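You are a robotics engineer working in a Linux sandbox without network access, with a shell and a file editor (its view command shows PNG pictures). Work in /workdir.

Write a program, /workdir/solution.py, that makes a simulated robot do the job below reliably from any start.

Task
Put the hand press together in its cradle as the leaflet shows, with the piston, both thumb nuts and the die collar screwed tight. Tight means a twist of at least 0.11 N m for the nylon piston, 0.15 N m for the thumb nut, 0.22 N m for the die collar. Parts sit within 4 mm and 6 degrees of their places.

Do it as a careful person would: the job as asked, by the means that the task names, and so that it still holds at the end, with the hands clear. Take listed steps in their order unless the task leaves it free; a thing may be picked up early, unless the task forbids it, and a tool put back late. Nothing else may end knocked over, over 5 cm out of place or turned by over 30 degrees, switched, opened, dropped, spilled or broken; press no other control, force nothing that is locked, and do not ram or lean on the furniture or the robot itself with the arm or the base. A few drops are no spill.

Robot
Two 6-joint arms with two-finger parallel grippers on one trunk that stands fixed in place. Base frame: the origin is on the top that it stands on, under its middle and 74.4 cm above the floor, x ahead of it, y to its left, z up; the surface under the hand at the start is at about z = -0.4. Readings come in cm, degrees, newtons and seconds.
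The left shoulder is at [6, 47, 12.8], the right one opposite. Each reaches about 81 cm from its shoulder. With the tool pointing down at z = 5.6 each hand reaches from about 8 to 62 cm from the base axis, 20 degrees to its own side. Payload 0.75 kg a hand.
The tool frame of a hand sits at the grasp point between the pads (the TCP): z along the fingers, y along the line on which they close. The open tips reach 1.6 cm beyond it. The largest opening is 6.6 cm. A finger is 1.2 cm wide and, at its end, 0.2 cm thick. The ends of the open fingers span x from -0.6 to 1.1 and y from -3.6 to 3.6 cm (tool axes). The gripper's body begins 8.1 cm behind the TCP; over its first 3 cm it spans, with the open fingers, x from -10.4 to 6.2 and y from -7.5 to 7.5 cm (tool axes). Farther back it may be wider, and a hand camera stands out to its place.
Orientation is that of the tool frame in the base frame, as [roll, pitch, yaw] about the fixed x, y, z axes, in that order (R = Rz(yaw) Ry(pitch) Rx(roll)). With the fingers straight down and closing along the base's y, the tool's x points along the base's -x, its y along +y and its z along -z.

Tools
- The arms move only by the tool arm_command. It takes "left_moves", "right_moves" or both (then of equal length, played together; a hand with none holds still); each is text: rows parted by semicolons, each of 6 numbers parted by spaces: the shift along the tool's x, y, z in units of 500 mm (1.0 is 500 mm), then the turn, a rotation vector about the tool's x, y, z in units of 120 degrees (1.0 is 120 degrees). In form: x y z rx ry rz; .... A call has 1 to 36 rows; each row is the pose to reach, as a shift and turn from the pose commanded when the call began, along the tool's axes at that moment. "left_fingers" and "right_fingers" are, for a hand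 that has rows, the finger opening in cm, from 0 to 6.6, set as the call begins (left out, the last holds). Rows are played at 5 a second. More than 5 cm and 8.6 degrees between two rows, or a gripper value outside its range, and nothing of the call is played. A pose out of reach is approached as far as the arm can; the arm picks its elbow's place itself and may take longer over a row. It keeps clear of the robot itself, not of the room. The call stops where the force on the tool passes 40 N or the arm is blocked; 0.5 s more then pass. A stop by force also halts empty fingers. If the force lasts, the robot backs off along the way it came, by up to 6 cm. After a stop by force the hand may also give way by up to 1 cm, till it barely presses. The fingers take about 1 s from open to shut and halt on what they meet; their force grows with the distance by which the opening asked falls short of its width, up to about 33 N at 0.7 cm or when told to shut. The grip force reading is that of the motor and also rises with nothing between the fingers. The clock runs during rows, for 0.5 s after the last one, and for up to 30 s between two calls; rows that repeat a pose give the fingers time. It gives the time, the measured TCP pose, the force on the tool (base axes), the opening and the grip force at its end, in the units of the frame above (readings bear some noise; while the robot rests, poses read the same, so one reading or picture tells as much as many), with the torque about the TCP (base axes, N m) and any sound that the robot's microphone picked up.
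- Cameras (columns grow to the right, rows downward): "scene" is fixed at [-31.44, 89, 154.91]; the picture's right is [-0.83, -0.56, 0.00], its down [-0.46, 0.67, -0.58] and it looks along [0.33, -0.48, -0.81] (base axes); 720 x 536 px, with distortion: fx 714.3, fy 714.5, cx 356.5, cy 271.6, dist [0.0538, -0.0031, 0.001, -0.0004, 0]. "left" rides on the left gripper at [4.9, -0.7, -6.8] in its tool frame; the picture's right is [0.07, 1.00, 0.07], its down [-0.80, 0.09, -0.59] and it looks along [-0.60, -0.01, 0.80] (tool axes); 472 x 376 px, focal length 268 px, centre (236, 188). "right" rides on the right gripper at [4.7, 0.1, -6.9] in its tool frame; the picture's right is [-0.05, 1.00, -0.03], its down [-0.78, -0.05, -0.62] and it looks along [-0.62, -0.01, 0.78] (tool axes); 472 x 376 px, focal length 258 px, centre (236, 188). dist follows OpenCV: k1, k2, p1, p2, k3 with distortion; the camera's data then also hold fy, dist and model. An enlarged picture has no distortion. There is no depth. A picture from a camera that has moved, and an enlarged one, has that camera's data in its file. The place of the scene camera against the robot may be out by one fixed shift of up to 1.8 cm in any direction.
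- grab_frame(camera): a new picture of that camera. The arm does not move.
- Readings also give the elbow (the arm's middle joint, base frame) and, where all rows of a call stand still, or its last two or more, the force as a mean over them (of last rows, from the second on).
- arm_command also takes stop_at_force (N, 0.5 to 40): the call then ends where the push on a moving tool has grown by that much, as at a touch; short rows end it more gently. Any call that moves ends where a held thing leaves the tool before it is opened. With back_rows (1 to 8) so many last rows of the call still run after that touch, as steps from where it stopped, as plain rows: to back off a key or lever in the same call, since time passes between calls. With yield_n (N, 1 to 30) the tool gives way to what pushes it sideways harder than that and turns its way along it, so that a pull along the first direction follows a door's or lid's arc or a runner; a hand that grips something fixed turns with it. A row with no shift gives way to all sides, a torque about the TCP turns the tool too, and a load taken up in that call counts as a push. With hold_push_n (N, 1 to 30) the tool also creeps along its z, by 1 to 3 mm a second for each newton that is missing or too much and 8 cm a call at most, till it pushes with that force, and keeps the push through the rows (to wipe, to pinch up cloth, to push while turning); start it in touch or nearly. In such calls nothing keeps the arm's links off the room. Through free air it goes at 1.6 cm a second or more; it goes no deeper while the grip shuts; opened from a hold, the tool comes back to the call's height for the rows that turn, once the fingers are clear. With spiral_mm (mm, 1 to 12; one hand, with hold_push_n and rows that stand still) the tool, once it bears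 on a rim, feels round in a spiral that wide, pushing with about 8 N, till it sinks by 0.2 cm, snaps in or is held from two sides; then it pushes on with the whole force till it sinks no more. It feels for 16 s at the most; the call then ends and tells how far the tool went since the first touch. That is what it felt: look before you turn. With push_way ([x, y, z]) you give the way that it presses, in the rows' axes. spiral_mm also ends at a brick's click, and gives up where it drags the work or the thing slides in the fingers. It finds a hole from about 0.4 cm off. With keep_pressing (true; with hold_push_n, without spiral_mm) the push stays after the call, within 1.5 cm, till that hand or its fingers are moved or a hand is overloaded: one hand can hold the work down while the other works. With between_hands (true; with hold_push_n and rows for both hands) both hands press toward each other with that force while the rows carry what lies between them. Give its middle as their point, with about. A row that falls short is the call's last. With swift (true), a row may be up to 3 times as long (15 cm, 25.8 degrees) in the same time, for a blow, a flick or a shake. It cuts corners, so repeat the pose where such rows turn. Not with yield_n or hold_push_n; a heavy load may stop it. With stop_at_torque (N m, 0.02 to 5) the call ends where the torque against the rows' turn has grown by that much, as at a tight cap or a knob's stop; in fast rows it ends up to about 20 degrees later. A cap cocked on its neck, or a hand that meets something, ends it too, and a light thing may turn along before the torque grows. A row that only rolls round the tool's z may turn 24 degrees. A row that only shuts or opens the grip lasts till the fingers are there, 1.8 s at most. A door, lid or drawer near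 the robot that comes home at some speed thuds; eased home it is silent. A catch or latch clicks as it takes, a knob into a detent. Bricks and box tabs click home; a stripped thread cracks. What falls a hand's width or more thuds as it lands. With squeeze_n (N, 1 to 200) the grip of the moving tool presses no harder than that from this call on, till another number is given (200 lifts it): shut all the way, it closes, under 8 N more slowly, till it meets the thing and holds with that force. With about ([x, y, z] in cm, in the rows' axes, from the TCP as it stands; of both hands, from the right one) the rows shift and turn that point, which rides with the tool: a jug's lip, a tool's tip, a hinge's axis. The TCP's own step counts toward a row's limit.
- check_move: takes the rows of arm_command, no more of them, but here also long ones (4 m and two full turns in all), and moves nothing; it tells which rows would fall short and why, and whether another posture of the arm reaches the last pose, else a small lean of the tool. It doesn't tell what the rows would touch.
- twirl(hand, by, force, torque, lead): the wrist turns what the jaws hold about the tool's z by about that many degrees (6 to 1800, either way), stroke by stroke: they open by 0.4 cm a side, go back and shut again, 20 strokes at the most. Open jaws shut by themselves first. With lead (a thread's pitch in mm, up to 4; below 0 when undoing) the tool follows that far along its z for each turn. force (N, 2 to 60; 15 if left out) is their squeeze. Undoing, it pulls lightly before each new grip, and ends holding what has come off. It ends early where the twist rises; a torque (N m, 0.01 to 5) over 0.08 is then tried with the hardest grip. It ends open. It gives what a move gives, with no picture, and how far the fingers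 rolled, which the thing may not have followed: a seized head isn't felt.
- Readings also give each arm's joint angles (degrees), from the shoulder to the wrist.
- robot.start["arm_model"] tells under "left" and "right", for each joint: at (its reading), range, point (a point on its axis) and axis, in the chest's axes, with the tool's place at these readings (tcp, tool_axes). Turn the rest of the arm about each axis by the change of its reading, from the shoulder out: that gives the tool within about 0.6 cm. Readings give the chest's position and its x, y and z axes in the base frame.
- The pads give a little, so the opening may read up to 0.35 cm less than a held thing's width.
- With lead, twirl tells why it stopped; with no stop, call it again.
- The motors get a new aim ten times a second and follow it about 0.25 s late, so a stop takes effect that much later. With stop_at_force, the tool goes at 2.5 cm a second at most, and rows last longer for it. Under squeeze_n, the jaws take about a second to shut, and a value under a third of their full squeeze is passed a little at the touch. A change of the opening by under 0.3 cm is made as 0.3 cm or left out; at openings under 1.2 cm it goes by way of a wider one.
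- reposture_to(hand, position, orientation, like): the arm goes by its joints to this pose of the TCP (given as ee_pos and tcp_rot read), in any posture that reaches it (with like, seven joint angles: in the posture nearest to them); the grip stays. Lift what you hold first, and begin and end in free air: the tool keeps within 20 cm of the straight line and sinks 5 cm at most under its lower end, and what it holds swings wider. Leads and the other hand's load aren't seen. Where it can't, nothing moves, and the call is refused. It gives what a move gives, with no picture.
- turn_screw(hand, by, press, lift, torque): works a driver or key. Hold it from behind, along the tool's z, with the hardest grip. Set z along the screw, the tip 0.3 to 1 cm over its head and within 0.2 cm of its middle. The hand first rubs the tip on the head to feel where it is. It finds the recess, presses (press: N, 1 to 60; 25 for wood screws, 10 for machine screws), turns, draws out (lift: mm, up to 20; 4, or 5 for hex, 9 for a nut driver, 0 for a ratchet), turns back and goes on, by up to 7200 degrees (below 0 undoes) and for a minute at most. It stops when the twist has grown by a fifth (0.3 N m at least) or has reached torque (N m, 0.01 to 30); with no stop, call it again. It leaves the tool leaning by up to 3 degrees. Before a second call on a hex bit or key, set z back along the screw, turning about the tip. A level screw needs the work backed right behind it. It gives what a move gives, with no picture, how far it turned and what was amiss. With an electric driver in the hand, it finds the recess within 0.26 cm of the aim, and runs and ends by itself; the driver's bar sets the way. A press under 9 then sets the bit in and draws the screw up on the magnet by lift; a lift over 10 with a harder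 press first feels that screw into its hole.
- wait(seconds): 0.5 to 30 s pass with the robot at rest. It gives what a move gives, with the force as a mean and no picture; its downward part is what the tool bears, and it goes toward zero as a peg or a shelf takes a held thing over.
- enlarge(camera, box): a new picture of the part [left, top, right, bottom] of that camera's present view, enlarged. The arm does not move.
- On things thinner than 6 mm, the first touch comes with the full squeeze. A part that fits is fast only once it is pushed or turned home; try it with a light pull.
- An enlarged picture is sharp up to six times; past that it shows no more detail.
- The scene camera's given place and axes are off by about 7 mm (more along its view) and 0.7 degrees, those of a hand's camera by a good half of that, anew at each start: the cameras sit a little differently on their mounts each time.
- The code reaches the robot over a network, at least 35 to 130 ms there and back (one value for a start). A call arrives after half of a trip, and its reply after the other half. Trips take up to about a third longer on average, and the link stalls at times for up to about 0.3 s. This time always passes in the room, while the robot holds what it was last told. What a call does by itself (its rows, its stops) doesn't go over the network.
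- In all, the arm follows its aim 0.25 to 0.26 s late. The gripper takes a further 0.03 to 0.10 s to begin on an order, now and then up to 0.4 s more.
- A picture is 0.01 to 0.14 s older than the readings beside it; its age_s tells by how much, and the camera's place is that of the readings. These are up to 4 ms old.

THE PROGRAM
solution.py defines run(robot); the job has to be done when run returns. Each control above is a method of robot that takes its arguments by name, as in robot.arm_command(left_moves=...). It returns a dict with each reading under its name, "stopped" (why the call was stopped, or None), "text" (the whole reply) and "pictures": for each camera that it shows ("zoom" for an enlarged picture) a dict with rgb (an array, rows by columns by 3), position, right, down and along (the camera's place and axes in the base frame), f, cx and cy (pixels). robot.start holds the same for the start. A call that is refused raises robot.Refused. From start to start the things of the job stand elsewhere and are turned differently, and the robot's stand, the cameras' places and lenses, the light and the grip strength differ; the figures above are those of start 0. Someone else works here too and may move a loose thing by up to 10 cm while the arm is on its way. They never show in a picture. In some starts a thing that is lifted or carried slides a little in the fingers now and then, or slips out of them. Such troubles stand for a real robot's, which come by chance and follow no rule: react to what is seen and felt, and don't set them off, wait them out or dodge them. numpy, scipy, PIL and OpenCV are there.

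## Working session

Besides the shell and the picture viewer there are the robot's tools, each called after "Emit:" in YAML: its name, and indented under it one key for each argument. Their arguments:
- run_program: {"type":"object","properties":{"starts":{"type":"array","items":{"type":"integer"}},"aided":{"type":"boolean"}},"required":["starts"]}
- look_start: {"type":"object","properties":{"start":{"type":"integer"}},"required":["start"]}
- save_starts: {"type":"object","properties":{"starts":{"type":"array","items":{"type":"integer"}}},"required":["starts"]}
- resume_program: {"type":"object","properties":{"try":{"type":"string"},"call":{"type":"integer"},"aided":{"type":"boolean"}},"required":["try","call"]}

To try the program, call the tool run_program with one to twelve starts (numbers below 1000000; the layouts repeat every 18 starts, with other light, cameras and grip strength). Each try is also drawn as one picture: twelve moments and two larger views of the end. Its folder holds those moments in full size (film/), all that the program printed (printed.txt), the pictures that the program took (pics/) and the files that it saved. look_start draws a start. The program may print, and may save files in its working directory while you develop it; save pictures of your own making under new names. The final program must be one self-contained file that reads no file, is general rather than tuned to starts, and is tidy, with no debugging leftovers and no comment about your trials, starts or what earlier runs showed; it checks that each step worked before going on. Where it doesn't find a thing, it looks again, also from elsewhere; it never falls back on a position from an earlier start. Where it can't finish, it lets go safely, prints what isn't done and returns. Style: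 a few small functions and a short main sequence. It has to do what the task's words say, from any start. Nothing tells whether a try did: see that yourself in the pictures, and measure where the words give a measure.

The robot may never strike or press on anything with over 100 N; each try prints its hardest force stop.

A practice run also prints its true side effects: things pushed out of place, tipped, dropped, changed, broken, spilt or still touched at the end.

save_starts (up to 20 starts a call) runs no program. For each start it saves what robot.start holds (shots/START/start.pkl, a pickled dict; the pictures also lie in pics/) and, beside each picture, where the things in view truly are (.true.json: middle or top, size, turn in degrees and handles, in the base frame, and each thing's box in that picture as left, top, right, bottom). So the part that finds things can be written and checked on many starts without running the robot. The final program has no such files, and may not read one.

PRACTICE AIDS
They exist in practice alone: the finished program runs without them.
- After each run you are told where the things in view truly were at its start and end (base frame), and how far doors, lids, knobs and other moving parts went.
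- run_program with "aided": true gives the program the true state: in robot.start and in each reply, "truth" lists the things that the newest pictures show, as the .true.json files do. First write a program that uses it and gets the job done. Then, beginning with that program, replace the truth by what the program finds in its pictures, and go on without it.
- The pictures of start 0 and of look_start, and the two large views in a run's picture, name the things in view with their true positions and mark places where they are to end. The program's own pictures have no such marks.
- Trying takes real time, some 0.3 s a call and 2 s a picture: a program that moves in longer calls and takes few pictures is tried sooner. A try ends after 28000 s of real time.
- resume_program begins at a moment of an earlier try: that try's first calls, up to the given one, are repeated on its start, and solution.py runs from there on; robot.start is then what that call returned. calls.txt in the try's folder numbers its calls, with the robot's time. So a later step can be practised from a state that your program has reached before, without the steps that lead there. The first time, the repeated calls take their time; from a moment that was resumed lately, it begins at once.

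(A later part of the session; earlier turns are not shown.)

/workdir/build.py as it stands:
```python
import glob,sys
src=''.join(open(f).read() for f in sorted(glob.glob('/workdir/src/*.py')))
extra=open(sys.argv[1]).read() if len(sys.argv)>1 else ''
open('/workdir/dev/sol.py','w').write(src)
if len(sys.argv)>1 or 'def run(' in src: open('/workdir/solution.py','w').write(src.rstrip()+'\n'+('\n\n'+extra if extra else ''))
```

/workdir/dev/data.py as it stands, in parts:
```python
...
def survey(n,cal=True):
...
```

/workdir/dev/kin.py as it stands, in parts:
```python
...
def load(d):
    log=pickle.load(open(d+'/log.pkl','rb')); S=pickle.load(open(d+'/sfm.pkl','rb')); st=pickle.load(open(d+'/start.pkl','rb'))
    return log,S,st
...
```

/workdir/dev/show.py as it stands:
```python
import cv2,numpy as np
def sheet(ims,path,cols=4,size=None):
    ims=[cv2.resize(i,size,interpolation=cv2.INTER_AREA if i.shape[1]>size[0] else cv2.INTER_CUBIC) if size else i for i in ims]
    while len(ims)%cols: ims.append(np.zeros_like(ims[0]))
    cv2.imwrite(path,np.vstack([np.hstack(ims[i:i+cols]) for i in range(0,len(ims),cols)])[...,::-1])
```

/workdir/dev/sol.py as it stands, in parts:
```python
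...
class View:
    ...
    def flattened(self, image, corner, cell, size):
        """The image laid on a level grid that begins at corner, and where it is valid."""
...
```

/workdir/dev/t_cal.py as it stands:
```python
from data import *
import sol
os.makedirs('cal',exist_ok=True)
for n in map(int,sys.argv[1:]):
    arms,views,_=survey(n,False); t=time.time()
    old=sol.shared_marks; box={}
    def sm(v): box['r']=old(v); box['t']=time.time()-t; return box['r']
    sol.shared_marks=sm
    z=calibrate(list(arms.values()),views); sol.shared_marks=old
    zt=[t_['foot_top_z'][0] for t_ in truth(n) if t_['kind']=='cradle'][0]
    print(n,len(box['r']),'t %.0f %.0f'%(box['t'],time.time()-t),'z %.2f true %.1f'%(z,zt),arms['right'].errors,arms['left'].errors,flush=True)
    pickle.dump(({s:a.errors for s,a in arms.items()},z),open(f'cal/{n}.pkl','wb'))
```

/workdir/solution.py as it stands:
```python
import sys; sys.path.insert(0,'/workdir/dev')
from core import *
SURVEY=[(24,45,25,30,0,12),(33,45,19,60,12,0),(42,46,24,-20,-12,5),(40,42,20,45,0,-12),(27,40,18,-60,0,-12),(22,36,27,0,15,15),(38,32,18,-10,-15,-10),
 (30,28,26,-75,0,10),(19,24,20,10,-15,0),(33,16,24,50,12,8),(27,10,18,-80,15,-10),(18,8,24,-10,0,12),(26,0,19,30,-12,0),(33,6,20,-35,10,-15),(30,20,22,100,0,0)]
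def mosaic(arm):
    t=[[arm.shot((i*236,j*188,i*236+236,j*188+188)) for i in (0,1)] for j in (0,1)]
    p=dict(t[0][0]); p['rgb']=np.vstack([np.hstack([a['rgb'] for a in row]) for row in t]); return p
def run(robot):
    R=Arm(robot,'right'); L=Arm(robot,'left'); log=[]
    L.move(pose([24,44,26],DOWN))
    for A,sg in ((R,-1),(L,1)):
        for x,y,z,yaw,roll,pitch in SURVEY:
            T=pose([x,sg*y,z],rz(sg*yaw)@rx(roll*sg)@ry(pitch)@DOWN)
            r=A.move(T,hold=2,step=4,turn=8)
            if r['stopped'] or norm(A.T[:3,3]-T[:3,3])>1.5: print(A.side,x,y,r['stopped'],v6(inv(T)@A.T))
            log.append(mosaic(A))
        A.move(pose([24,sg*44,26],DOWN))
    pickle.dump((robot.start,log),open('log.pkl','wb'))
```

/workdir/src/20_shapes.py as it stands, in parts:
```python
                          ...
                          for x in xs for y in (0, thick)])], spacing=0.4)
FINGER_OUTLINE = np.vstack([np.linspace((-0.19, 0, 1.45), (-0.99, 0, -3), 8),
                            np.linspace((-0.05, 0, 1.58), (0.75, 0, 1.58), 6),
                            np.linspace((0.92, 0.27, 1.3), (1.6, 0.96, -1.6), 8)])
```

```bash
cd /workdir; cat dev/core.py dev/shape.py dev/dims.py; cat runs/006_start0/printed.txt | head -40; ls runs runs/006_start0
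```

```text
import numpy as np, cv2, pickle, os, time
from scipy.spatial.transform import Rotation as Rot
np.set_printoptions(precision=2,suppress=True,linewidth=200)
inv=np.linalg.inv; norm=np.linalg.norm
def pose(p=(0,0,0),R=np.eye(3)):
    T=np.eye(4); T[:3,:3]=R; T[:3,3]=p; return T
def rot(v): return cv2.Rodrigues(np.radians(np.asarray(v,float)))[0]
def rx(d): return rot([d,0,0])
def ry(d): return rot([0,d,0])
def rz(d): return rot([0,0,d])
def rotvec(R): return Rot.from_matrix(R).as_rotvec(degrees=True)
def p6(v): return pose(v[:3],rot(v[3:6]))
def v6(T): return np.r_[T[:3,3],rotvec(T[:3,:3])]
def unit(v): return np.asarray(v,float)/norm(v,axis=-1,keepdims=True)
def app(T,P): return np.asarray(P,float)@T[:3,:3].T+T[:3,3]
DOWN=np.diag([-1.,1,-1]); UP=np.array([0,0,1.])
IDX=[0,1,3,4,5,6]
class Arm:
    def __init__(s,robot,side,x=None):
        s.robot=robot; s.side=side; st=robot.start if hasattr(robot,'start') else robot
        m=st['arm_model'][side]; ch=np.array(st['chest position'])
        s.q0=np.array(m['at'])[IDX]; s.axes=unit(np.array(m['axis'])[IDX]); s.points=np.array(m['point'])[IDX]+ch
        s.lim=np.array(m['range'])[IDX]; s.home=pose(m['tcp']+ch,Rot.from_matrix(np.transpose(m['tool_axes'])).as_matrix())
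        s.x=np.zeros(12) if x is None else x; s.update(st); s.log=[]
        s.mount0=inv(s.read)@campose(st['pictures'][side])
    def fk(s,q):
        T=np.eye(4); ax=[]; pt=[]
        for a,p,d in zip(s.axes,s.points,q-s.q0):
            ax.append(T[:3,:3]@a); pt.append(app(T,p)); R=rot(a*d); T=T@pose(p-R@p,R)
        return T@s.home,np.array(ax),np.array(pt)
    def ik(s,T,q=None):
        q=(s.q if q is None else q).copy()
        for _ in range(60):
            F,ax,pt=s.fk(q); e=np.r_[T[:3,3]-F[:3,3],rotvec(T[:3,:3]@F[:3,:3].T)*.3]
            if norm(e)<.005: return q
            J=np.r_[np.cross(ax,F[:3,3]-pt).T*np.pi/180,ax.T*.3]
            d=np.linalg.solve(J.T@J+1e-4*np.eye(6),J.T@e); q+=d*min(1,20/abs(d).max())
    def err(s,q): return s.fk(q+s.x[6:])[0]@inv(s.fk(q)[0])
    def update(s,r):
        s.r=r
        s.read=pose(r[s.side+'_ee_pos'],Rot.from_euler('xyz',r[s.side+'_tcp_rot'],degrees=True).as_matrix())
        s.q=np.array(r[s.side+'_joint angles'])[IDX]; s.opening=r[s.side+'_opening']; s.F=np.array(r[s.side+'_ft_force']); s.tau=np.array(r[s.side+'_torque'])
        s.T=s.err(s.q)@s.read
        return r
    @property
    def mount(s): return p6(s.x[:6])@s.mount0
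    def rows(s,T,step=3.,turn=7.,hold=1):
        q=s.ik(T); G=inv(s.err(q-s.x[6:]))@T if q is not None else inv(s.err(s.q))@T
        D=inv(s.read)@G; w=rotvec(D[:3,:3])
        n=int(max(1,np.ceil(norm(D[:3,3])/step),np.ceil(norm(w)/turn)))
        rows=[np.r_[D[:3,3]/50,w/120]*k/n for k in range(1,n+1)]
        return rows+[rows[-1]]*hold
    def cmd(s,rows,fingers=None,**kw):
        kw[s.side+'_moves']='; '.join(' '.join(f'{v:.6f}' for v in r) for r in rows)
        if fingers is not None: kw[s.side+'_fingers']=fingers
        return s.update(s.robot.arm_command(**kw))
    def move(s,T,fingers=None,step=3.,turn=7.,hold=1,**kw):
        return s.cmd(s.rows(T,step,turn,hold),fingers,**kw)
    def shot(s,box=(0,0,472,376)):
        p=dict(s.robot.enlarge(camera=s.side,box=[float(b) for b in box])['pictures']['zoom'])
        p['C']=s.err(s.q)@campose(p)@inv(s.mount0)@s.mount; p['K']=np.array([[p['f'],0,p['cx']-.5],[0,p['f'],p['cy']-.5],[0,0,1]])
        p['T']=s.T.copy(); p['q']=s.q.copy(); p['side']=s.side; p['opening']=s.opening; p['read']=s.read.copy()
        s.log.append(p); return p
    def zoom(s,P,r):
        f=s.robot.start['pictures'][s.side]['f']; c=app(inv(s.T@s.mount),P); h=np.clip(f*r/c[2],31.4,188); w=h*472/376
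        u=np.clip(236+f*c[0]/c[2],w,472-w); v=np.clip(188+f*c[1]/c[2],h,376-h)
        return s.shot((u-w,v-h,u+w,v+h))
def campose(p):
    return pose(p['position'],Rot.from_matrix(np.c_[p['right'],p['down'],p['along']]).as_matrix())
def project(p,P):
    c=app(inv(p['C']),P)@p['K'].T; return c[...,:2]/c[...,2:]
def viewpose(A,P,az,el,dist,up=14):
    """tool pose whose camera sees P (in the upper half of its picture) from elevation el, looking toward azimuth az"""
    d=rz(az)@ry(el)@[1,0,0]
    ang=np.degrees(np.arctan2(-A.mount[0,2],A.mount[2,2]))-up
    R=rz(az)@ry(-(90-el-ang))@DOWN
    return pose(np.array(P)-d*dist-R@A.mount[:3,3],R)
from core import *
from scipy.spatial import ConvexHull
def circle(r,z,x=0,n=32):
    a=np.arange(n)*2*np.pi/n
    return np.c_[x+r*np.cos(a),r*np.sin(a),np.full(n,z)]
def lathe(*profile,x=0): return np.vstack([circle(r,z,x,32 if profile[0][0]>.6 else 16) for r,z in profile])
def slab(outline,*levels): return np.array([(x,y,z) for z in levels for x,y in outline])
def box(x0,x1,y,z0,z1): return slab([(x0,-y),(x1,-y),(x1,y),(x0,y)],z0,z1)
def both(piece,flip=(-1,1,1)): return [piece,piece*flip]
def mirrored(half): return [(x,s*y) for x,y in half for s in(1,-1)]
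class Shape:
    def __init__(s,pieces,rims=(),spacing=.25):
        s.planes=[]; rows=[]; base=0
        for k,V in enumerate(pieces):
            h=ConvexHull(V); s.planes.append(np.unique(h.equations.round(6),axis=0))
            for f,(tri,nb) in enumerate(zip(h.simplices,h.neighbors)):
                for c,g in enumerate(nb):
                    a,b=h.equations[f,:3],h.equations[g,:3]
                    if g>f and a@b<.9999: rows.append((base+tri[c-1],base+tri[c-2],k,*a,*b))
            base+=len(V)
        for V,k,up in rims:
            rows+=[(base+i,base+(i+1)%len(V),k,0,0,up,0,0,-2*up) for i in range(len(V))]; base+=len(V)
        s.V=np.vstack(list(pieces)+[r[0] for r in rims]); E=np.array(rows); i,j=E[:,:2].T.astype(int)
        L=norm(s.V[i]-s.V[j],axis=1); n=np.maximum(1,np.round(L/spacing)).astype(int); e=np.repeat(np.arange(len(E)),n)
        s.i,s.j,s.t=i[e],j[e],np.concatenate([(np.arange(m)+.5)/m for m in n])[:,None]
        s.P=s.V[s.i]*(1-s.t)+s.V[s.j]*s.t; s.D=unit(s.V[s.j]-s.V[s.i]); s.len=(L/n)[e]
        s.piece=E[e,2].astype(int); s.nA,s.nB=E[e,3:6],E[e,6:9]; s.rim=norm(s.nB,axis=1)>1.5
        s.crease=(s.nA*s.nB).sum(1)<.85
    def hides(s,eye,P,own=None):
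        hit=np.zeros(len(P),bool)
        for k,pl in enumerate(s.planes):
            a=pl[:,:3]@eye+pl[:,3]-.01; b=P@pl[:,:3].T+pl[:,3]-.01
            t=a/(a-b+1e-12)
            enter=np.where((a>0),np.where(b>0,2,t),0).max(1); leave=np.where((a<=0)&(b>0),t,1).min(1)
            hit|=(enter<leave)&(own!=k)
        return hit
    def visible(s,eye):
        v=unit(eye-s.P); a=(s.nA*v).sum(1); b=(s.nB*v).sum(1)
        ok=np.where(s.rim,a>.15,(a*b<0)|(s.crease&(a>0)&(b>0)))
        k=np.flatnonzero(ok); return k[~s.hides(eye,s.P[k],s.piece[k])]
def bar(d,top):
    mid=mirrored([(d['x1'],d['w1']),(d['x2'],d['w2']),(-d['x1'],d['w1']),(-d['x2'],d['w2'])])
    fl=mirrored([(d['x2'],d['w2']),(d['x3'],d['w3'])])
    end=mirrored([(d['x3'],d['w3']),(d['L']-d['c'],d['w3']),(d['L'],d['w3']-d['c'])])
    return [slab(mid,-d['t'],0),*both(slab(fl,-d['t'],0)),*both(slab(end,-d['t'],0))]
BAR=dict(x1=1.95,w1=3.2,x2=7.2,w2=1.25,x3=8.8,w3=1.03,L=13.7,c=.25,t=1.24)
DIM=dict(
 pale=dict(BAR,sr=.35,sh=1.24,sc=.08),
 dark=dict(BAR,R=1.45,r=.36,hx=4.6),
 nut=dict(br=.8,bh=.45,R=1.07,H=1.5,c=.06,r=.3),
 collar=dict(R=1.9,H=1.6,c=.06,r=1.1,ri=1.35),
 die=dict(r0=1.0,h0=.5,R=1.4,h1=.75,r2=1.0,H=1.5),
 piston=dict(R=1.58,h=1.4,c=.06,r=1.05,H=6.6,c2=.15,hole=.4),
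 barrel=dict(x1=1.0,w1=2.05,L=5.95,w2=.65,t=.3,R=1.35,H=6.2,r=1.1,hx=4.6,sr=.25,sh=2.5),
 cradle=dict(L0=15.6,W0=5.2,h0=.4,L1=15.1,W1=4.3,h1=2.2,px0=10.6,px1=13.,pi=1.2,po=2.8,ph=9.1,pc=.5,pz=.8,sx0=13.9,sx1=14.9,sw=2.2,sh=6.,sc=.3,sz=.5,bh=3.8))
def pieces(name,d):
    g=type('D',(),d)
    if name=='pale': return bar(d,0)+[lathe((g.sr,0),(g.sr,g.sh-g.sc),(g.sr-g.sc,g.sh))],[]
    if name=='dark': return bar(d,0),[(circle(g.R,0),0,1),(circle(g.r,0,g.hx,16),0,1),(circle(g.r,0,-g.hx,16),0,1)]
    if name=='nut': return [lathe((g.br,0),(g.br,g.bh)),lathe((g.R,g.bh),(g.R,g.H-g.c),(g.R-g.c,g.H))],[(circle(g.r,g.H,0,16),1,1),(circle(g.r,0,0,16),0,-1)]
    if name=='collar': return [lathe((g.R,0),(g.R,g.H-g.c),(g.R-g.c,g.H))],[(circle(g.r,g.H),0,1),(circle(g.ri,0),0,-1)]
    if name=='die': return [lathe((g.r0,0),(g.r0,g.h0)),lathe((g.R,g.h0),(g.R,g.h1)),lathe((g.r2,g.h1),(g.r2,g.H))],[]
    if name=='piston': return [lathe((g.R,0),(g.R,g.h)),lathe((g.r,g.h),(g.r,g.H-g.c2),(g.r-g.c2,g.H))],[(circle(g.hole,0,0,16),0,-1)]
    if name=='barrel':
        return [slab(mirrored([(g.x1,g.w1),(-g.x1,g.w1),(g.L,g.w2),(-g.L,g.w2)]),0,g.t),lathe((g.R,g.t),(g.R,g.H)),*both(lathe((g.sr,g.t),(g.sr,g.sh),x=g.hx))],[(circle(g.r,g.H),1,1),(circle(g.r,0),0,-1)]
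    if name=='cradle':
        post=np.array([(x,y,z) for x in(g.px0,g.px1) for y,z in((g.pi,g.h1),(g.po,g.h1),(g.po,g.ph),(g.pi+g.pc,g.ph),(g.pi,g.ph-g.pz))])
        stop=np.array([(x,y,z) for y in(-g.sw,g.sw) for x,z in((g.sx0,g.h1),(g.sx1,g.h1),(g.sx1,g.sh),(g.sx0+g.sc,g.sh),(g.sx0,g.sh-g.sz))])
        return [box(-g.L0,g.L0,g.W0,0,g.h0),box(-g.L1,g.L1,g.W1,g.h0,g.h1),*both(post),*both(post*(1,-1,1)),*both(stop),*both(box(g.px0,g.px1,g.pi,g.h1,g.bh))],[]
def logimg(p):
    if 'log' not in p: p['log']=np.log(p['rgb'].astype(np.float32)+12)
    return p['log']
def sample(img,uv):
    return cv2.remap(img,uv[...,0].astype(np.float32),uv[...,1].astype(np.float32),cv2.INTER_LINEAR,borderMode=cv2.BORDER_REPLICATE)
def match(p,P,D,reach):
    """for edge points P with directions D: picture normal, offset of the best edge, its strength"""
    u=project(p,P); t=unit(project(p,P+.01*D)-u); n=t[:,::-1]*[1,-1]
    px=p['K'][0,0]/np.median(app(inv(p['C']),P)[:,2]); step=max(.7,reach*px/10); k=np.arange(-12,13)
    img=cv2.GaussianBlur(logimg(p),(0,0),max(.7,.6*step))
    prof=sum(sample(img,u[:,None]+step*(k[:,None]*n[:,None]+a*t[:,None])) for a in(-2,-1,0,1,2))/5
    g=norm(prof[:,2:]-prof[:,:-2],axis=2); m=g[:,1:-1]; kk=k[2:-2]
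    val=np.where((m>=g[:,2:])&(m>=g[:,:-2]),m/(m+.15),0)*np.exp(-(kk*step/(reach*px))**2)
    b=val.argmax(1); r=np.arange(len(P)); a0,a1,a2=g[r,b],g[r,b+1],g[r,b+2]
    off=(kk[b]+np.clip(.5*(a2-a0)/(2*a1-a0-a2+1e-6),-.5,.5))*step
    h,w=img.shape[:2]; inside=(u>2).all(1)&(u<[w-3,h-3]).all(1)
    return u,n,off,val[r,b]*inside,px
def draw(p,sh,T,s=1,k=2,col=(0,255,255),im=None):
    if im is None: im=cv2.resize(p['rgb'],None,fx=k,fy=k,interpolation=cv2.INTER_CUBIC)
    v=sh.visible(app(inv(T),p['C'][:3,3])/s)
    for u in project(p,app(T,sh.P[v]*s)):
        if abs(u).max()<5000: cv2.circle(im,tuple(int(a) for a in ((u+.5)*k-.5)*16),16,col,-1,cv2.LINE_AA,4)
    return im
from shape import *; from show import *
import sys,json
L=pickle.load(open('../runs/006_start0/log.pkl','rb'))
T0=dict(pale=pose([28.2,40.1,2.95],rz(90)),dark=pose([37.1,38.8,2.95],rz(90)),nut=pose([32.4,-30.2,.4]),collar=pose([29.4,-43.7,.4]),die=pose([24,-32.3,.4]),
 cradle=pose([28.6,-1.7,-.4],rz(90)),barrel=pose([44,-22.4,3.2],ry(14)@rz(94))@pose([0,0,-3.1]),piston=pose([38.6,-38,1.7],rz(60)@ry(96))@pose([0,0,-3.3]))
def fit(name,T,d,views,free,reaches,shift=None):
    d=dict(d); shift=np.zeros((len(views),2)) if shift is None else shift
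    for reach in reaches:
        sh=Shape(*pieces(name,d),spacing=.12); dV=[]
        for k in free:
            pc,rm=pieces(name,{**d,k:d[k]+1e-3}); dV.append((np.vstack(pc+[r[0] for r in rm])-sh.V)/1e-3)
        A=[];b=[];tot=[]
        for iv,p in enumerate(views):
            v=sh.visible(app(inv(T),p['C'][:3,3])); P=app(T,sh.P[v]); 
            q=dict(p); q['K']=p['K'].copy(); px=p['K'][0,0]/norm(P.mean(0)-p['C'][:3,3]); q['K'][:2,2]+=shift[iv]*px
            u,n,off,w,px=match(q,P,sh.D[v]@T[:3,:3].T,reach)
            G=np.stack([((project(q,P+.001*e)-u)*n).sum(1)/.001 for e in np.eye(3)],1)/px
            J=[G,np.cross(P-T[:3,3],G)*np.pi/180]
            if free: J.append(np.stack([(((D[sh.i[v]]*(1-sh.t[v])+D[sh.j[v]]*sh.t[v])@T[:3,:3].T)*G).sum(1) for D in dV],1))
            S=np.zeros((len(P),2*len(views))); S[:,2*iv:2*iv+2]=n
            w=w*np.sqrt(sh.len[v]/.12); A.append(np.hstack(J+[S])*w[:,None]); b.append(off/px*w); tot.append(w.mean())
        A=np.vstack(A);b=np.concatenate(b); nf=6+len(free)
        lam=np.r_[[.05]*3,[.005]*3,[.5]*len(free),[8.]*2*len(views)]; pr=np.r_[np.zeros(nf),shift.ravel()]
        x=np.linalg.solve(A.T@A+np.diag(lam),A.T@b-lam*pr)
        T=pose(T[:3,3]+x[:3],rot(x[3:6])@T[:3,:3]); shift=shift+x[nf:].reshape(-1,2)
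        for k,v in zip(free,x[6:]): d[k]+=v
    return T,d,shift
if __name__=='__main__':
  for name in sys.argv[1:]:
    views=[p for p in L if p['name'].startswith(name)]; d=DIM[name]
    T,d,s=fit(name,T0[name],d,views,[],[.5,.5,.4,.3,.3,.2,.2])
    T,d,s=fit(name,T,d,views,list(d),[.3]*4+[.2]*4+[.12]*4+[.07]*5,s)
    print(name,v6(T),'shift',abs(s).max(),'\n  ',', '.join(f'{k}={v:.2f}' for k,v in d.items()))
    pickle.dump((T,d),open(f'/tmp/dim_{name}.pkl','wb'))
    sh=Shape(*pieces(name,d),spacing=.15); ims=[]
    for p,o in zip(views,s):
        q=dict(p); q['K']=p['K'].copy(); q['K'][:2,2]+=o*p['K'][0,0]/norm(T[:3,3]-p['C'][:3,3]); ims.append(draw(q,sh,T,k=1.5))
    pickle.dump(ims,open(f'/tmp/ims_{name}.pkl','wb'))
no reach cradle 0 88
runs:
002_start4
004_start0
005_start0
005_start1
006_start0
007_start108
007_start109
007_start110
007_start111
007_start112
007_start113
007_start114
007_start115
007_start116
008_start117
008_start118
008_start119
008_start120
008_start121
008_start122
008_start123
008_start124
008_start125

runs/006_start0:
calls.txt
film
film.png
log.pkl
pics
printed.txt
solution.py
```

View /workdir/start0/pics/000_scene.png

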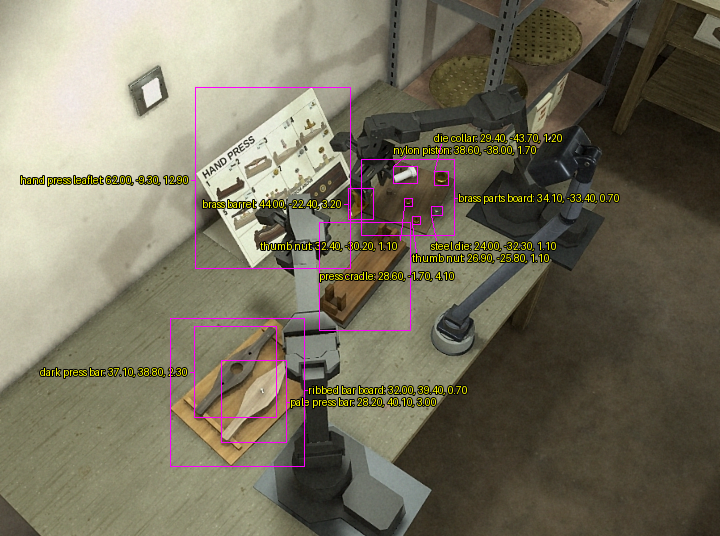

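```bash
cd /workdir; cat shots/0/pics/000_scene.true.json | head -c 5000; echo; python3 - <<'E'
import pickle
s=pickle.load(open('/workdir/shots/0/start.pkl','rb'))
print(s.keys())
print(s['text'])
print(s['arm_model'])
E
```

```text
{"time_s": 0.0, "things": [{"name": "pale press bar", "centre": [28.2, 40.1, 3.0], "size": [27.4, 6.4, 2.5], "yaw": 90.0, "tilt": 0, "foot_top_z": [1.7, 4.2], "box": [221, 360, 286, 442]}, {"name": "brass barrel", "centre": [44.0, -22.4, 3.2], "size": [11.9, 4.1, 6.2], "yaw": -86.0, "tilt": 14, "foot_top_z": [-0.5, 6.8], "box": [348, 188, 373, 219]}, {"name": "dark press bar", "centre": [37.1, 38.8, 2.3], "size": [27.4, 6.4, 1.2], "yaw": -90.0, "tilt": 0, "foot_top_z": [1.7, 3.0], "box": [194, 326, 276, 417]}, {"name": "steel die", "centre": [24.0, -32.3, 1.1], "size": [2.8, 2.8, 1.5], "yaw": -36.0, "tilt": 0, "foot_top_z": [0.4, 1.9], "box": [431, 206, 442, 215]}, {"name": "nylon piston", "centre": [38.6, -38.0, 1.7], "size": [3.2, 3.2, 6.6], "yaw": 60.0, "tilt": 96, "foot_top_z": [-0.2, 3.7], "box": [393, 166, 417, 183]}, {"name": "thumb nut", "centre": [32.4, -30.2, 1.1], "size": [2.2, 2.2, 1.5], "yaw": 130.0, "tilt": 0, "foot_top_z": [0.4, 1.9], "box": [404, 198, 412, 206]}, {"name": "thumb nut", "centre": [26.9, -25.8, 1.1], "size": [2.2, 2.2, 1.5], "yaw": -135.0, "tilt": 0, "foot_top_z": [0.4, 1.9], "box": [412, 216, 420, 224]}, {"name": "die collar", "centre": [29.4, -43.7, 1.2], "size": [3.9, 3.9, 1.6], "yaw": -104.0, "tilt": 0, "foot_top_z": [0.4, 2.0], "box": [434, 171, 448, 185]}, {"name": "press cradle", "centre": [28.6, -1.7, 4.1], "size": [31.2, 10.4, 9.1], "yaw": -90.0, "tilt": 0, "foot_top_z": [-0.4, 8.7], "box": [319, 222, 410, 330]}, {"name": "brass parts board", "centre": [34.1, -33.4, 0.7], "size": [22.7, 19.9, 2.3], "yaw":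 -80.0, "tilt": 0, "foot_top_z": [-0.4, 1.9], "box": [361, 159, 454, 235]}, {"name": "hand press leaflet", "centre": [62.0, -9.3, 12.9], "size": [42.0, 19.3, 26.5], "yaw": -95.0, "tilt": 0, "foot_top_z": [-0.4, 26.1], "box": [195, 87, 350, 268]}, {"name": "ribbed bar board", "centre": [32.0, 39.4, 0.7], "size": [33.1, 20.7, 2.1], "yaw": -97.0, "tilt": 0, "foot_top_z": [-0.4, 1.7], "box": [170, 318, 304, 466]}]}
dict_keys(['stopped', 'text', 't', 'left_ee_pos', 'left_tcp_rot', 'left_ft_force', 'left_torque', 'left_opening', 'left_grasp_force', 'left_joint angles', 'left_elbow', 'right_ee_pos', 'right_tcp_rot', 'right_ft_force', 'right_torque', 'right_opening', 'right_grasp_force', 'right_joint angles', 'right_elbow', 'chest position', 'chest axes', 'pictures', 'arm_model'])
t: 0.0
left_ee_pos: [30.13, 18.5, 27.42]
left_tcp_rot: [179.4, -0.5, 179.9]
left_ft_force: [0.2, 0.7, -0.8]
left_torque: [0.02, 0.01, -0.05]
left_opening: 6.59
left_grasp_force: 0.1
left_joint angles: [49.7, 4.1, 0.0, 76.2, 0.0, 100.6, 49.6]
left_elbow: [11.19, 40.82, 42.31]
right_ee_pos: [33.02, -12.42, 21.97]
right_tcp_rot: [-179.2, -0.7, -179.8]
right_ft_force: [0.3, -0.3, 0.4]
right_torque: [-0.02, -0.05, -0.01]
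right_opening: 6.59
right_grasp_force: 0.1
right_joint angles: [52.0, 16.7, 0.0, 69.3, 0.1, 95.1, 51.8]
right_elbow: [14.81, -35.71, 39.81]
chest position: [0.0, -0.01, 12.81]
chest axes: [[1.0, 0.0, 0.0], [0.0, 1.0, 0.0], [0.0, 0.0, 1.0]]
{'left': {'at': [49.75, 4.06, 0.0, 76.17, 0.01, 100.62, 49.57], 'range': [[-175.0, 175.0], [-104.0, 70.0], [0.0, 0.0], [2.0, 178.0], [-175.0, 175.0], [-105.0, 126.0], [-175.0, 175.0]], 'point': [[6.0, 47.0, -4.8], [6.0, 47.0, 0.0], [6.0, 47.0, 0.0], [11.21, 40.85, 29.51], [23.95, 25.8, 32.9], [30.31, 18.28, 34.6], [30.21, 18.4, 24.13]], 'axis': [[0.0, 0.0, -1.0], [0.7632, 0.6461, 0.0], [0.0, 0.0, 0.0], [0.7632, 0.6461, 0.0], [-0.6368, 0.7521, -0.1698], [0.7632, 0.6461, -0.0001], [0.0096, -0.0111, 0.9999]], 'slides': [False, False, False, False, False, False, False], 'tcp': [30.13, 18.5, 14.63], 'tool_axes': [[-1.0, 0.0022, 0.0088], [0.0023, 0.9999, 0.0111], [-0.0088, 0.0111, -0.9999]]}, 'right': {'at': [51.98, 16.66, 0.0, 69.31, 0.09, 95.05, 51.75], 'range': [[-175.0, 175.0], [-104.0, 70.0], [0.0, 0.0], [2.0, 178.0], [-175.0, 175.0], [-105.0, 126.0], [-175.0, 175.0]], 'point': [[6.0, -47.0, -4.8], [6.0, -47.0, 0.0], [6.0, -47.0, 0.0], [14.81, -35.73, 27.04], [27.1, -20.01, 28.44], [33.25, -12.16, 29.14], [33.12, -12.29, 18.67]], 'axis': [[0.0, 0.0, 1.0], [-0.7878, 0.616, 0.0], [0.0, 0.0, 0.0], [-0.7878, 0.616, 0.0], [0.6145, 0.7858, 0.0702], [-0.7878, 0.6159, 0.0016], [-0.0123, -0.0131, -0.9998]], 'slides': [False, False, False, False, False, False, False], 'tcp': [33.01, -12.42, 9.17], 'tool_axes': [[-0.9999, -0.0031, 0.0115], [-0.0033, 0.9999, -0.0131], [-0.0115, -0.0131, -0.9998]]}}
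```

```bash
cd /workdir; python3 - <<'E'
import re
p='src/20_shapes.py'; s=open(p).read()
s=s.replace("np.linspace((-0.19, 0, 1.45), (-0.99, 0, -3), 8)","np.linspace((-0.2, 0, 1.45), (-0.98, 0, -3), 8)").replace("np.linspace((0.92, 0.27, 1.3), (1.6, 0.96, -1.6), 8)","np.linspace((0.89, 0.25, 1.3), (1.63, 0.98, -1.6), 8)")
open(p,'w').write(s)
E
python3 build.py; cd dev; cp -r cal cal_old; export OMP_NUM_THREADS=1 OPENBLAS_NUM_THREADS=1; (python3 t_cal.py 108 109 110 111 112 113 114 115 116 > /tmp/a.txt 2>&1 &  python3 t_cal.py 117 118 119 120 121 122 123 124 125 > /tmp/b.txt 2>&1; wait); cat /tmp/a.txt /tmp/b.txt
```

```text
108 5924 t 9 17 z -0.39 true -0.4 [-0.47 -0.2   0.12  0.91  0.46 -2.5  -0.15  0.27  0.42  0.28  0.08  0.06] [-0.34  0.19 -0.23  1.1   0.25  1.15  0.04  0.23 -0.72  0.   -0.21 -0.54]
109 3407 t 9 15 z 0.13 true -0.1 [-2.11 -0.09 -0.55  4.28  2.9   2.61 -0.52 -0.33  0.5  -0.23 -0.01  0.14] [-0.13 -0.24 -0.18  1.17 -0.21 -1.58 -0.34 -0.1   0.11 -0.02  0.05 -0.04]
110 2956 t 10 18 z 0.14 true -0.1 [-0.16 -0.26 -0.13  0.87 -1.14  1.98  0.24  0.42 -0.72 -0.23  0.32  0.44] [-1.34 -0.02 -0.62  2.78  0.74 -5.04  0.03 -0.01  0.41  0.13  0.2   0.02]
111 4516 t 9 16 z -0.42 true -0.3 [ 0.08  0.1   0.05  0.72 -1.53  0.01 -0.54 -0.07  1.13 -0.21  0.23  0.01] [-0.31  0.12  0.3   0.01 -0.8   3.35 -0.02 -0.02 -0.37 -0.04 -0.14 -0.29]
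112 5452 t 10 18 z -0.09 true 0.0 [-0.69 -0.16  0.18  2.08 -0.87 -2.25 -0.4   0.12  0.08  0.19 -0.2  -0.15] [ 2.08  0.47 -0.4  -5.84 -1.    0.48 -0.67  0.28  0.37 -0.1   0.01  0.17]
113 4587 t 9 18 z -0.19 true -0.5 [ 0.23 -0.47  0.3  -1.5  -0.5  -2.09  0.11  0.04  0.45  0.04 -0.1   0.22] [ 0.68 -0.31 -0.16 -0.75 -1.59 -0.15 -0.24  0.19  0.34 -0.15  0.4   0.11]
114 4908 t 10 18 z -1.03 true -0.9 [-1.66  0.33 -0.38  2.9   2.64 -1.62 -0.23 -0.05 -0.22 -0.27 -0.03 -0.05] [ 0.23  0.16  0.31  0.75 -1.38  0.63  0.07  0.66  0.32  0.24 -0.09 -0.17]
115 4505 t 10 18 z 0.17 true 0.0 [ 0.57 -0.3  -0.06  0.16 -0.84  1.37  0.5   0.09 -0.47 -0.13  0.18  0.02] [ 0.17  0.24 -0.53 -1.94  2.56 -4.04  0.13  0.3  -0.54  0.04  0.01 -0.12]
116 3255 t 10 15 z 0.32 true 0.0 [ 0.2   0.65 -0.67 -0.73  0.74  0.07 -0.33  0.03 -0.2  -0.04 -0.07 -0.62] [-1.24 -0.21 -0.2   3.56  1.04 -0.34 -0.27  0.65  0.08  0.27  0.36  0.18]
117 5564 t 11 19 z -0.95 true -0.8 [ 1.19  0.25  0.13 -2.27 -0.94  0.84 -0.37  0.11  0.58  0.07 -0.05 -0.08] [ 0.33  0.05  0.36 -1.7   0.85  1.28  0.01 -0.15 -0.09 -0.15 -0.17  0.14]
118 4770 t 11 21 z -0.49 true -0.6 [ 0.45  0.23 -0.39 -2.57 -0.11  0.4   0.16 -0.04 -0.31  0.09 -0.52  0.3 ] [-0.37 -0.46  0.3   2.35 -2.25 -2.49 -0.76  0.15  0.66  0.14  0.09  0.15]
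119 6052 t 10 19 z -0.16 true -0.3 [-1.24 -0.27 -0.1   5.24 -1.95 -0.34 -0.29  0.37  0.01 -0.01  0.24  0.45] [-1.01 -0.04 -0.05  0.66  0.59 -1.1  -0.21  0.03 -0.69 -0.04  0.35  0.08]
120 4781 t 11 19 z -0.17 true -0.2 [-1.74 -0.24  0.13  3.62  1.4  -2.07  0.5   0.04 -0.01  0.21  0.43  0.05] [-1.02 -0.1  -0.23  3.35  0.34 -0.84 -0.41 -0.24  0.01  0.18 -0.05  0.05]
121 4667 t 11 19 z -0.01 true -0.1 [ 0.6  -0.24  0.32 -0.67  0.42 -0.52  0.63  0.26 -0.51 -0.61  0.04  0.33] [ 0.73  0.05  0.09 -2.62  1.5  -1.42 -0.26  0.27  0.06 -0.68  0.17 -0.08]
122 6029 t 11 18 z -0.50 true -0.6 [ 1.69 -0.08 -0.07 -5.05 -0.17  2.45 -0.34  0.19 -0.1  -0.23 -0.22  0.37] [ 1.3   0.26 -0.62 -3.01  0.23  1.8  -0.03  0.65 -0.62 -0.02 -0.32  0.22]
123 6721 t 11 20 z -0.95 true -0.9 [-1.49 -0.25  0.26  2.82  0.81 -0.36  0.28  0.14 -0.55 -0.    0.05 -0.13] [ 0.64  0.17 -0.09 -0.72 -1.01  1.4  -0.09  0.24  0.34  0.21  0.47 -0.61]
124 6859 t 10 19 z -0.44 true -0.4 [-0.53 -0.17  0.31  2.   -1.12  1.86 -0.82  0.06  0.26  0.12  0.05 -0.25] [ 0.51  0.19  0.13 -2.   -0.64  0.58 -0.5   0.21  1.04  0.32  0.13 -0.06]
125 4412 t 8 14 z -0.71 true -0.8 [ 0.59  0.28 -0.29 -1.75 -0.63 -0.06 -0.26  0.43 -0.3   0.01  0.11  0.35] [-0.23 -0.03 -0.12  0.76 -0.6   0.68 -0.58 -0.08  0.31 -0.37  0.03 -0.18]
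```

```bash
cd /workdir/dev; cat > t_ortho.py <<'E'
from data import *
ims=[]
for n in map(int,sys.argv[1:]):
    arms,views,z=survey(n)
    cell=.1; corner=np.array([8,-66,z+1.6]); size=(520,700)
    st=[];ws=[]
    for v in views:
        f,ok=v.flattened(v.rgb,corner,cell,size)
        X=corner[0]+cell*np.arange(size[0])[None]; Y=corner[1]+cell*np.arange(size[1])[:,None]
        d=np.hypot(X-v.eye[0],Y-v.eye[1])
        st.append(f); ws.append(np.where(ok,d,1e3))
    k=np.argmin(ws,0); st=np.array(st)
    im=np.take_along_axis(st,k[None,:,:,None],0)[0]
    ims.append(np.ascontiguousarray(im.transpose(1,0,2)[::-1,::-1]))
sheet(ims,'/tmp/o.png',3)
E
python3 t_ortho.py 117 118 119 120 121 122 123 124 125
```

```text
(no output)
```

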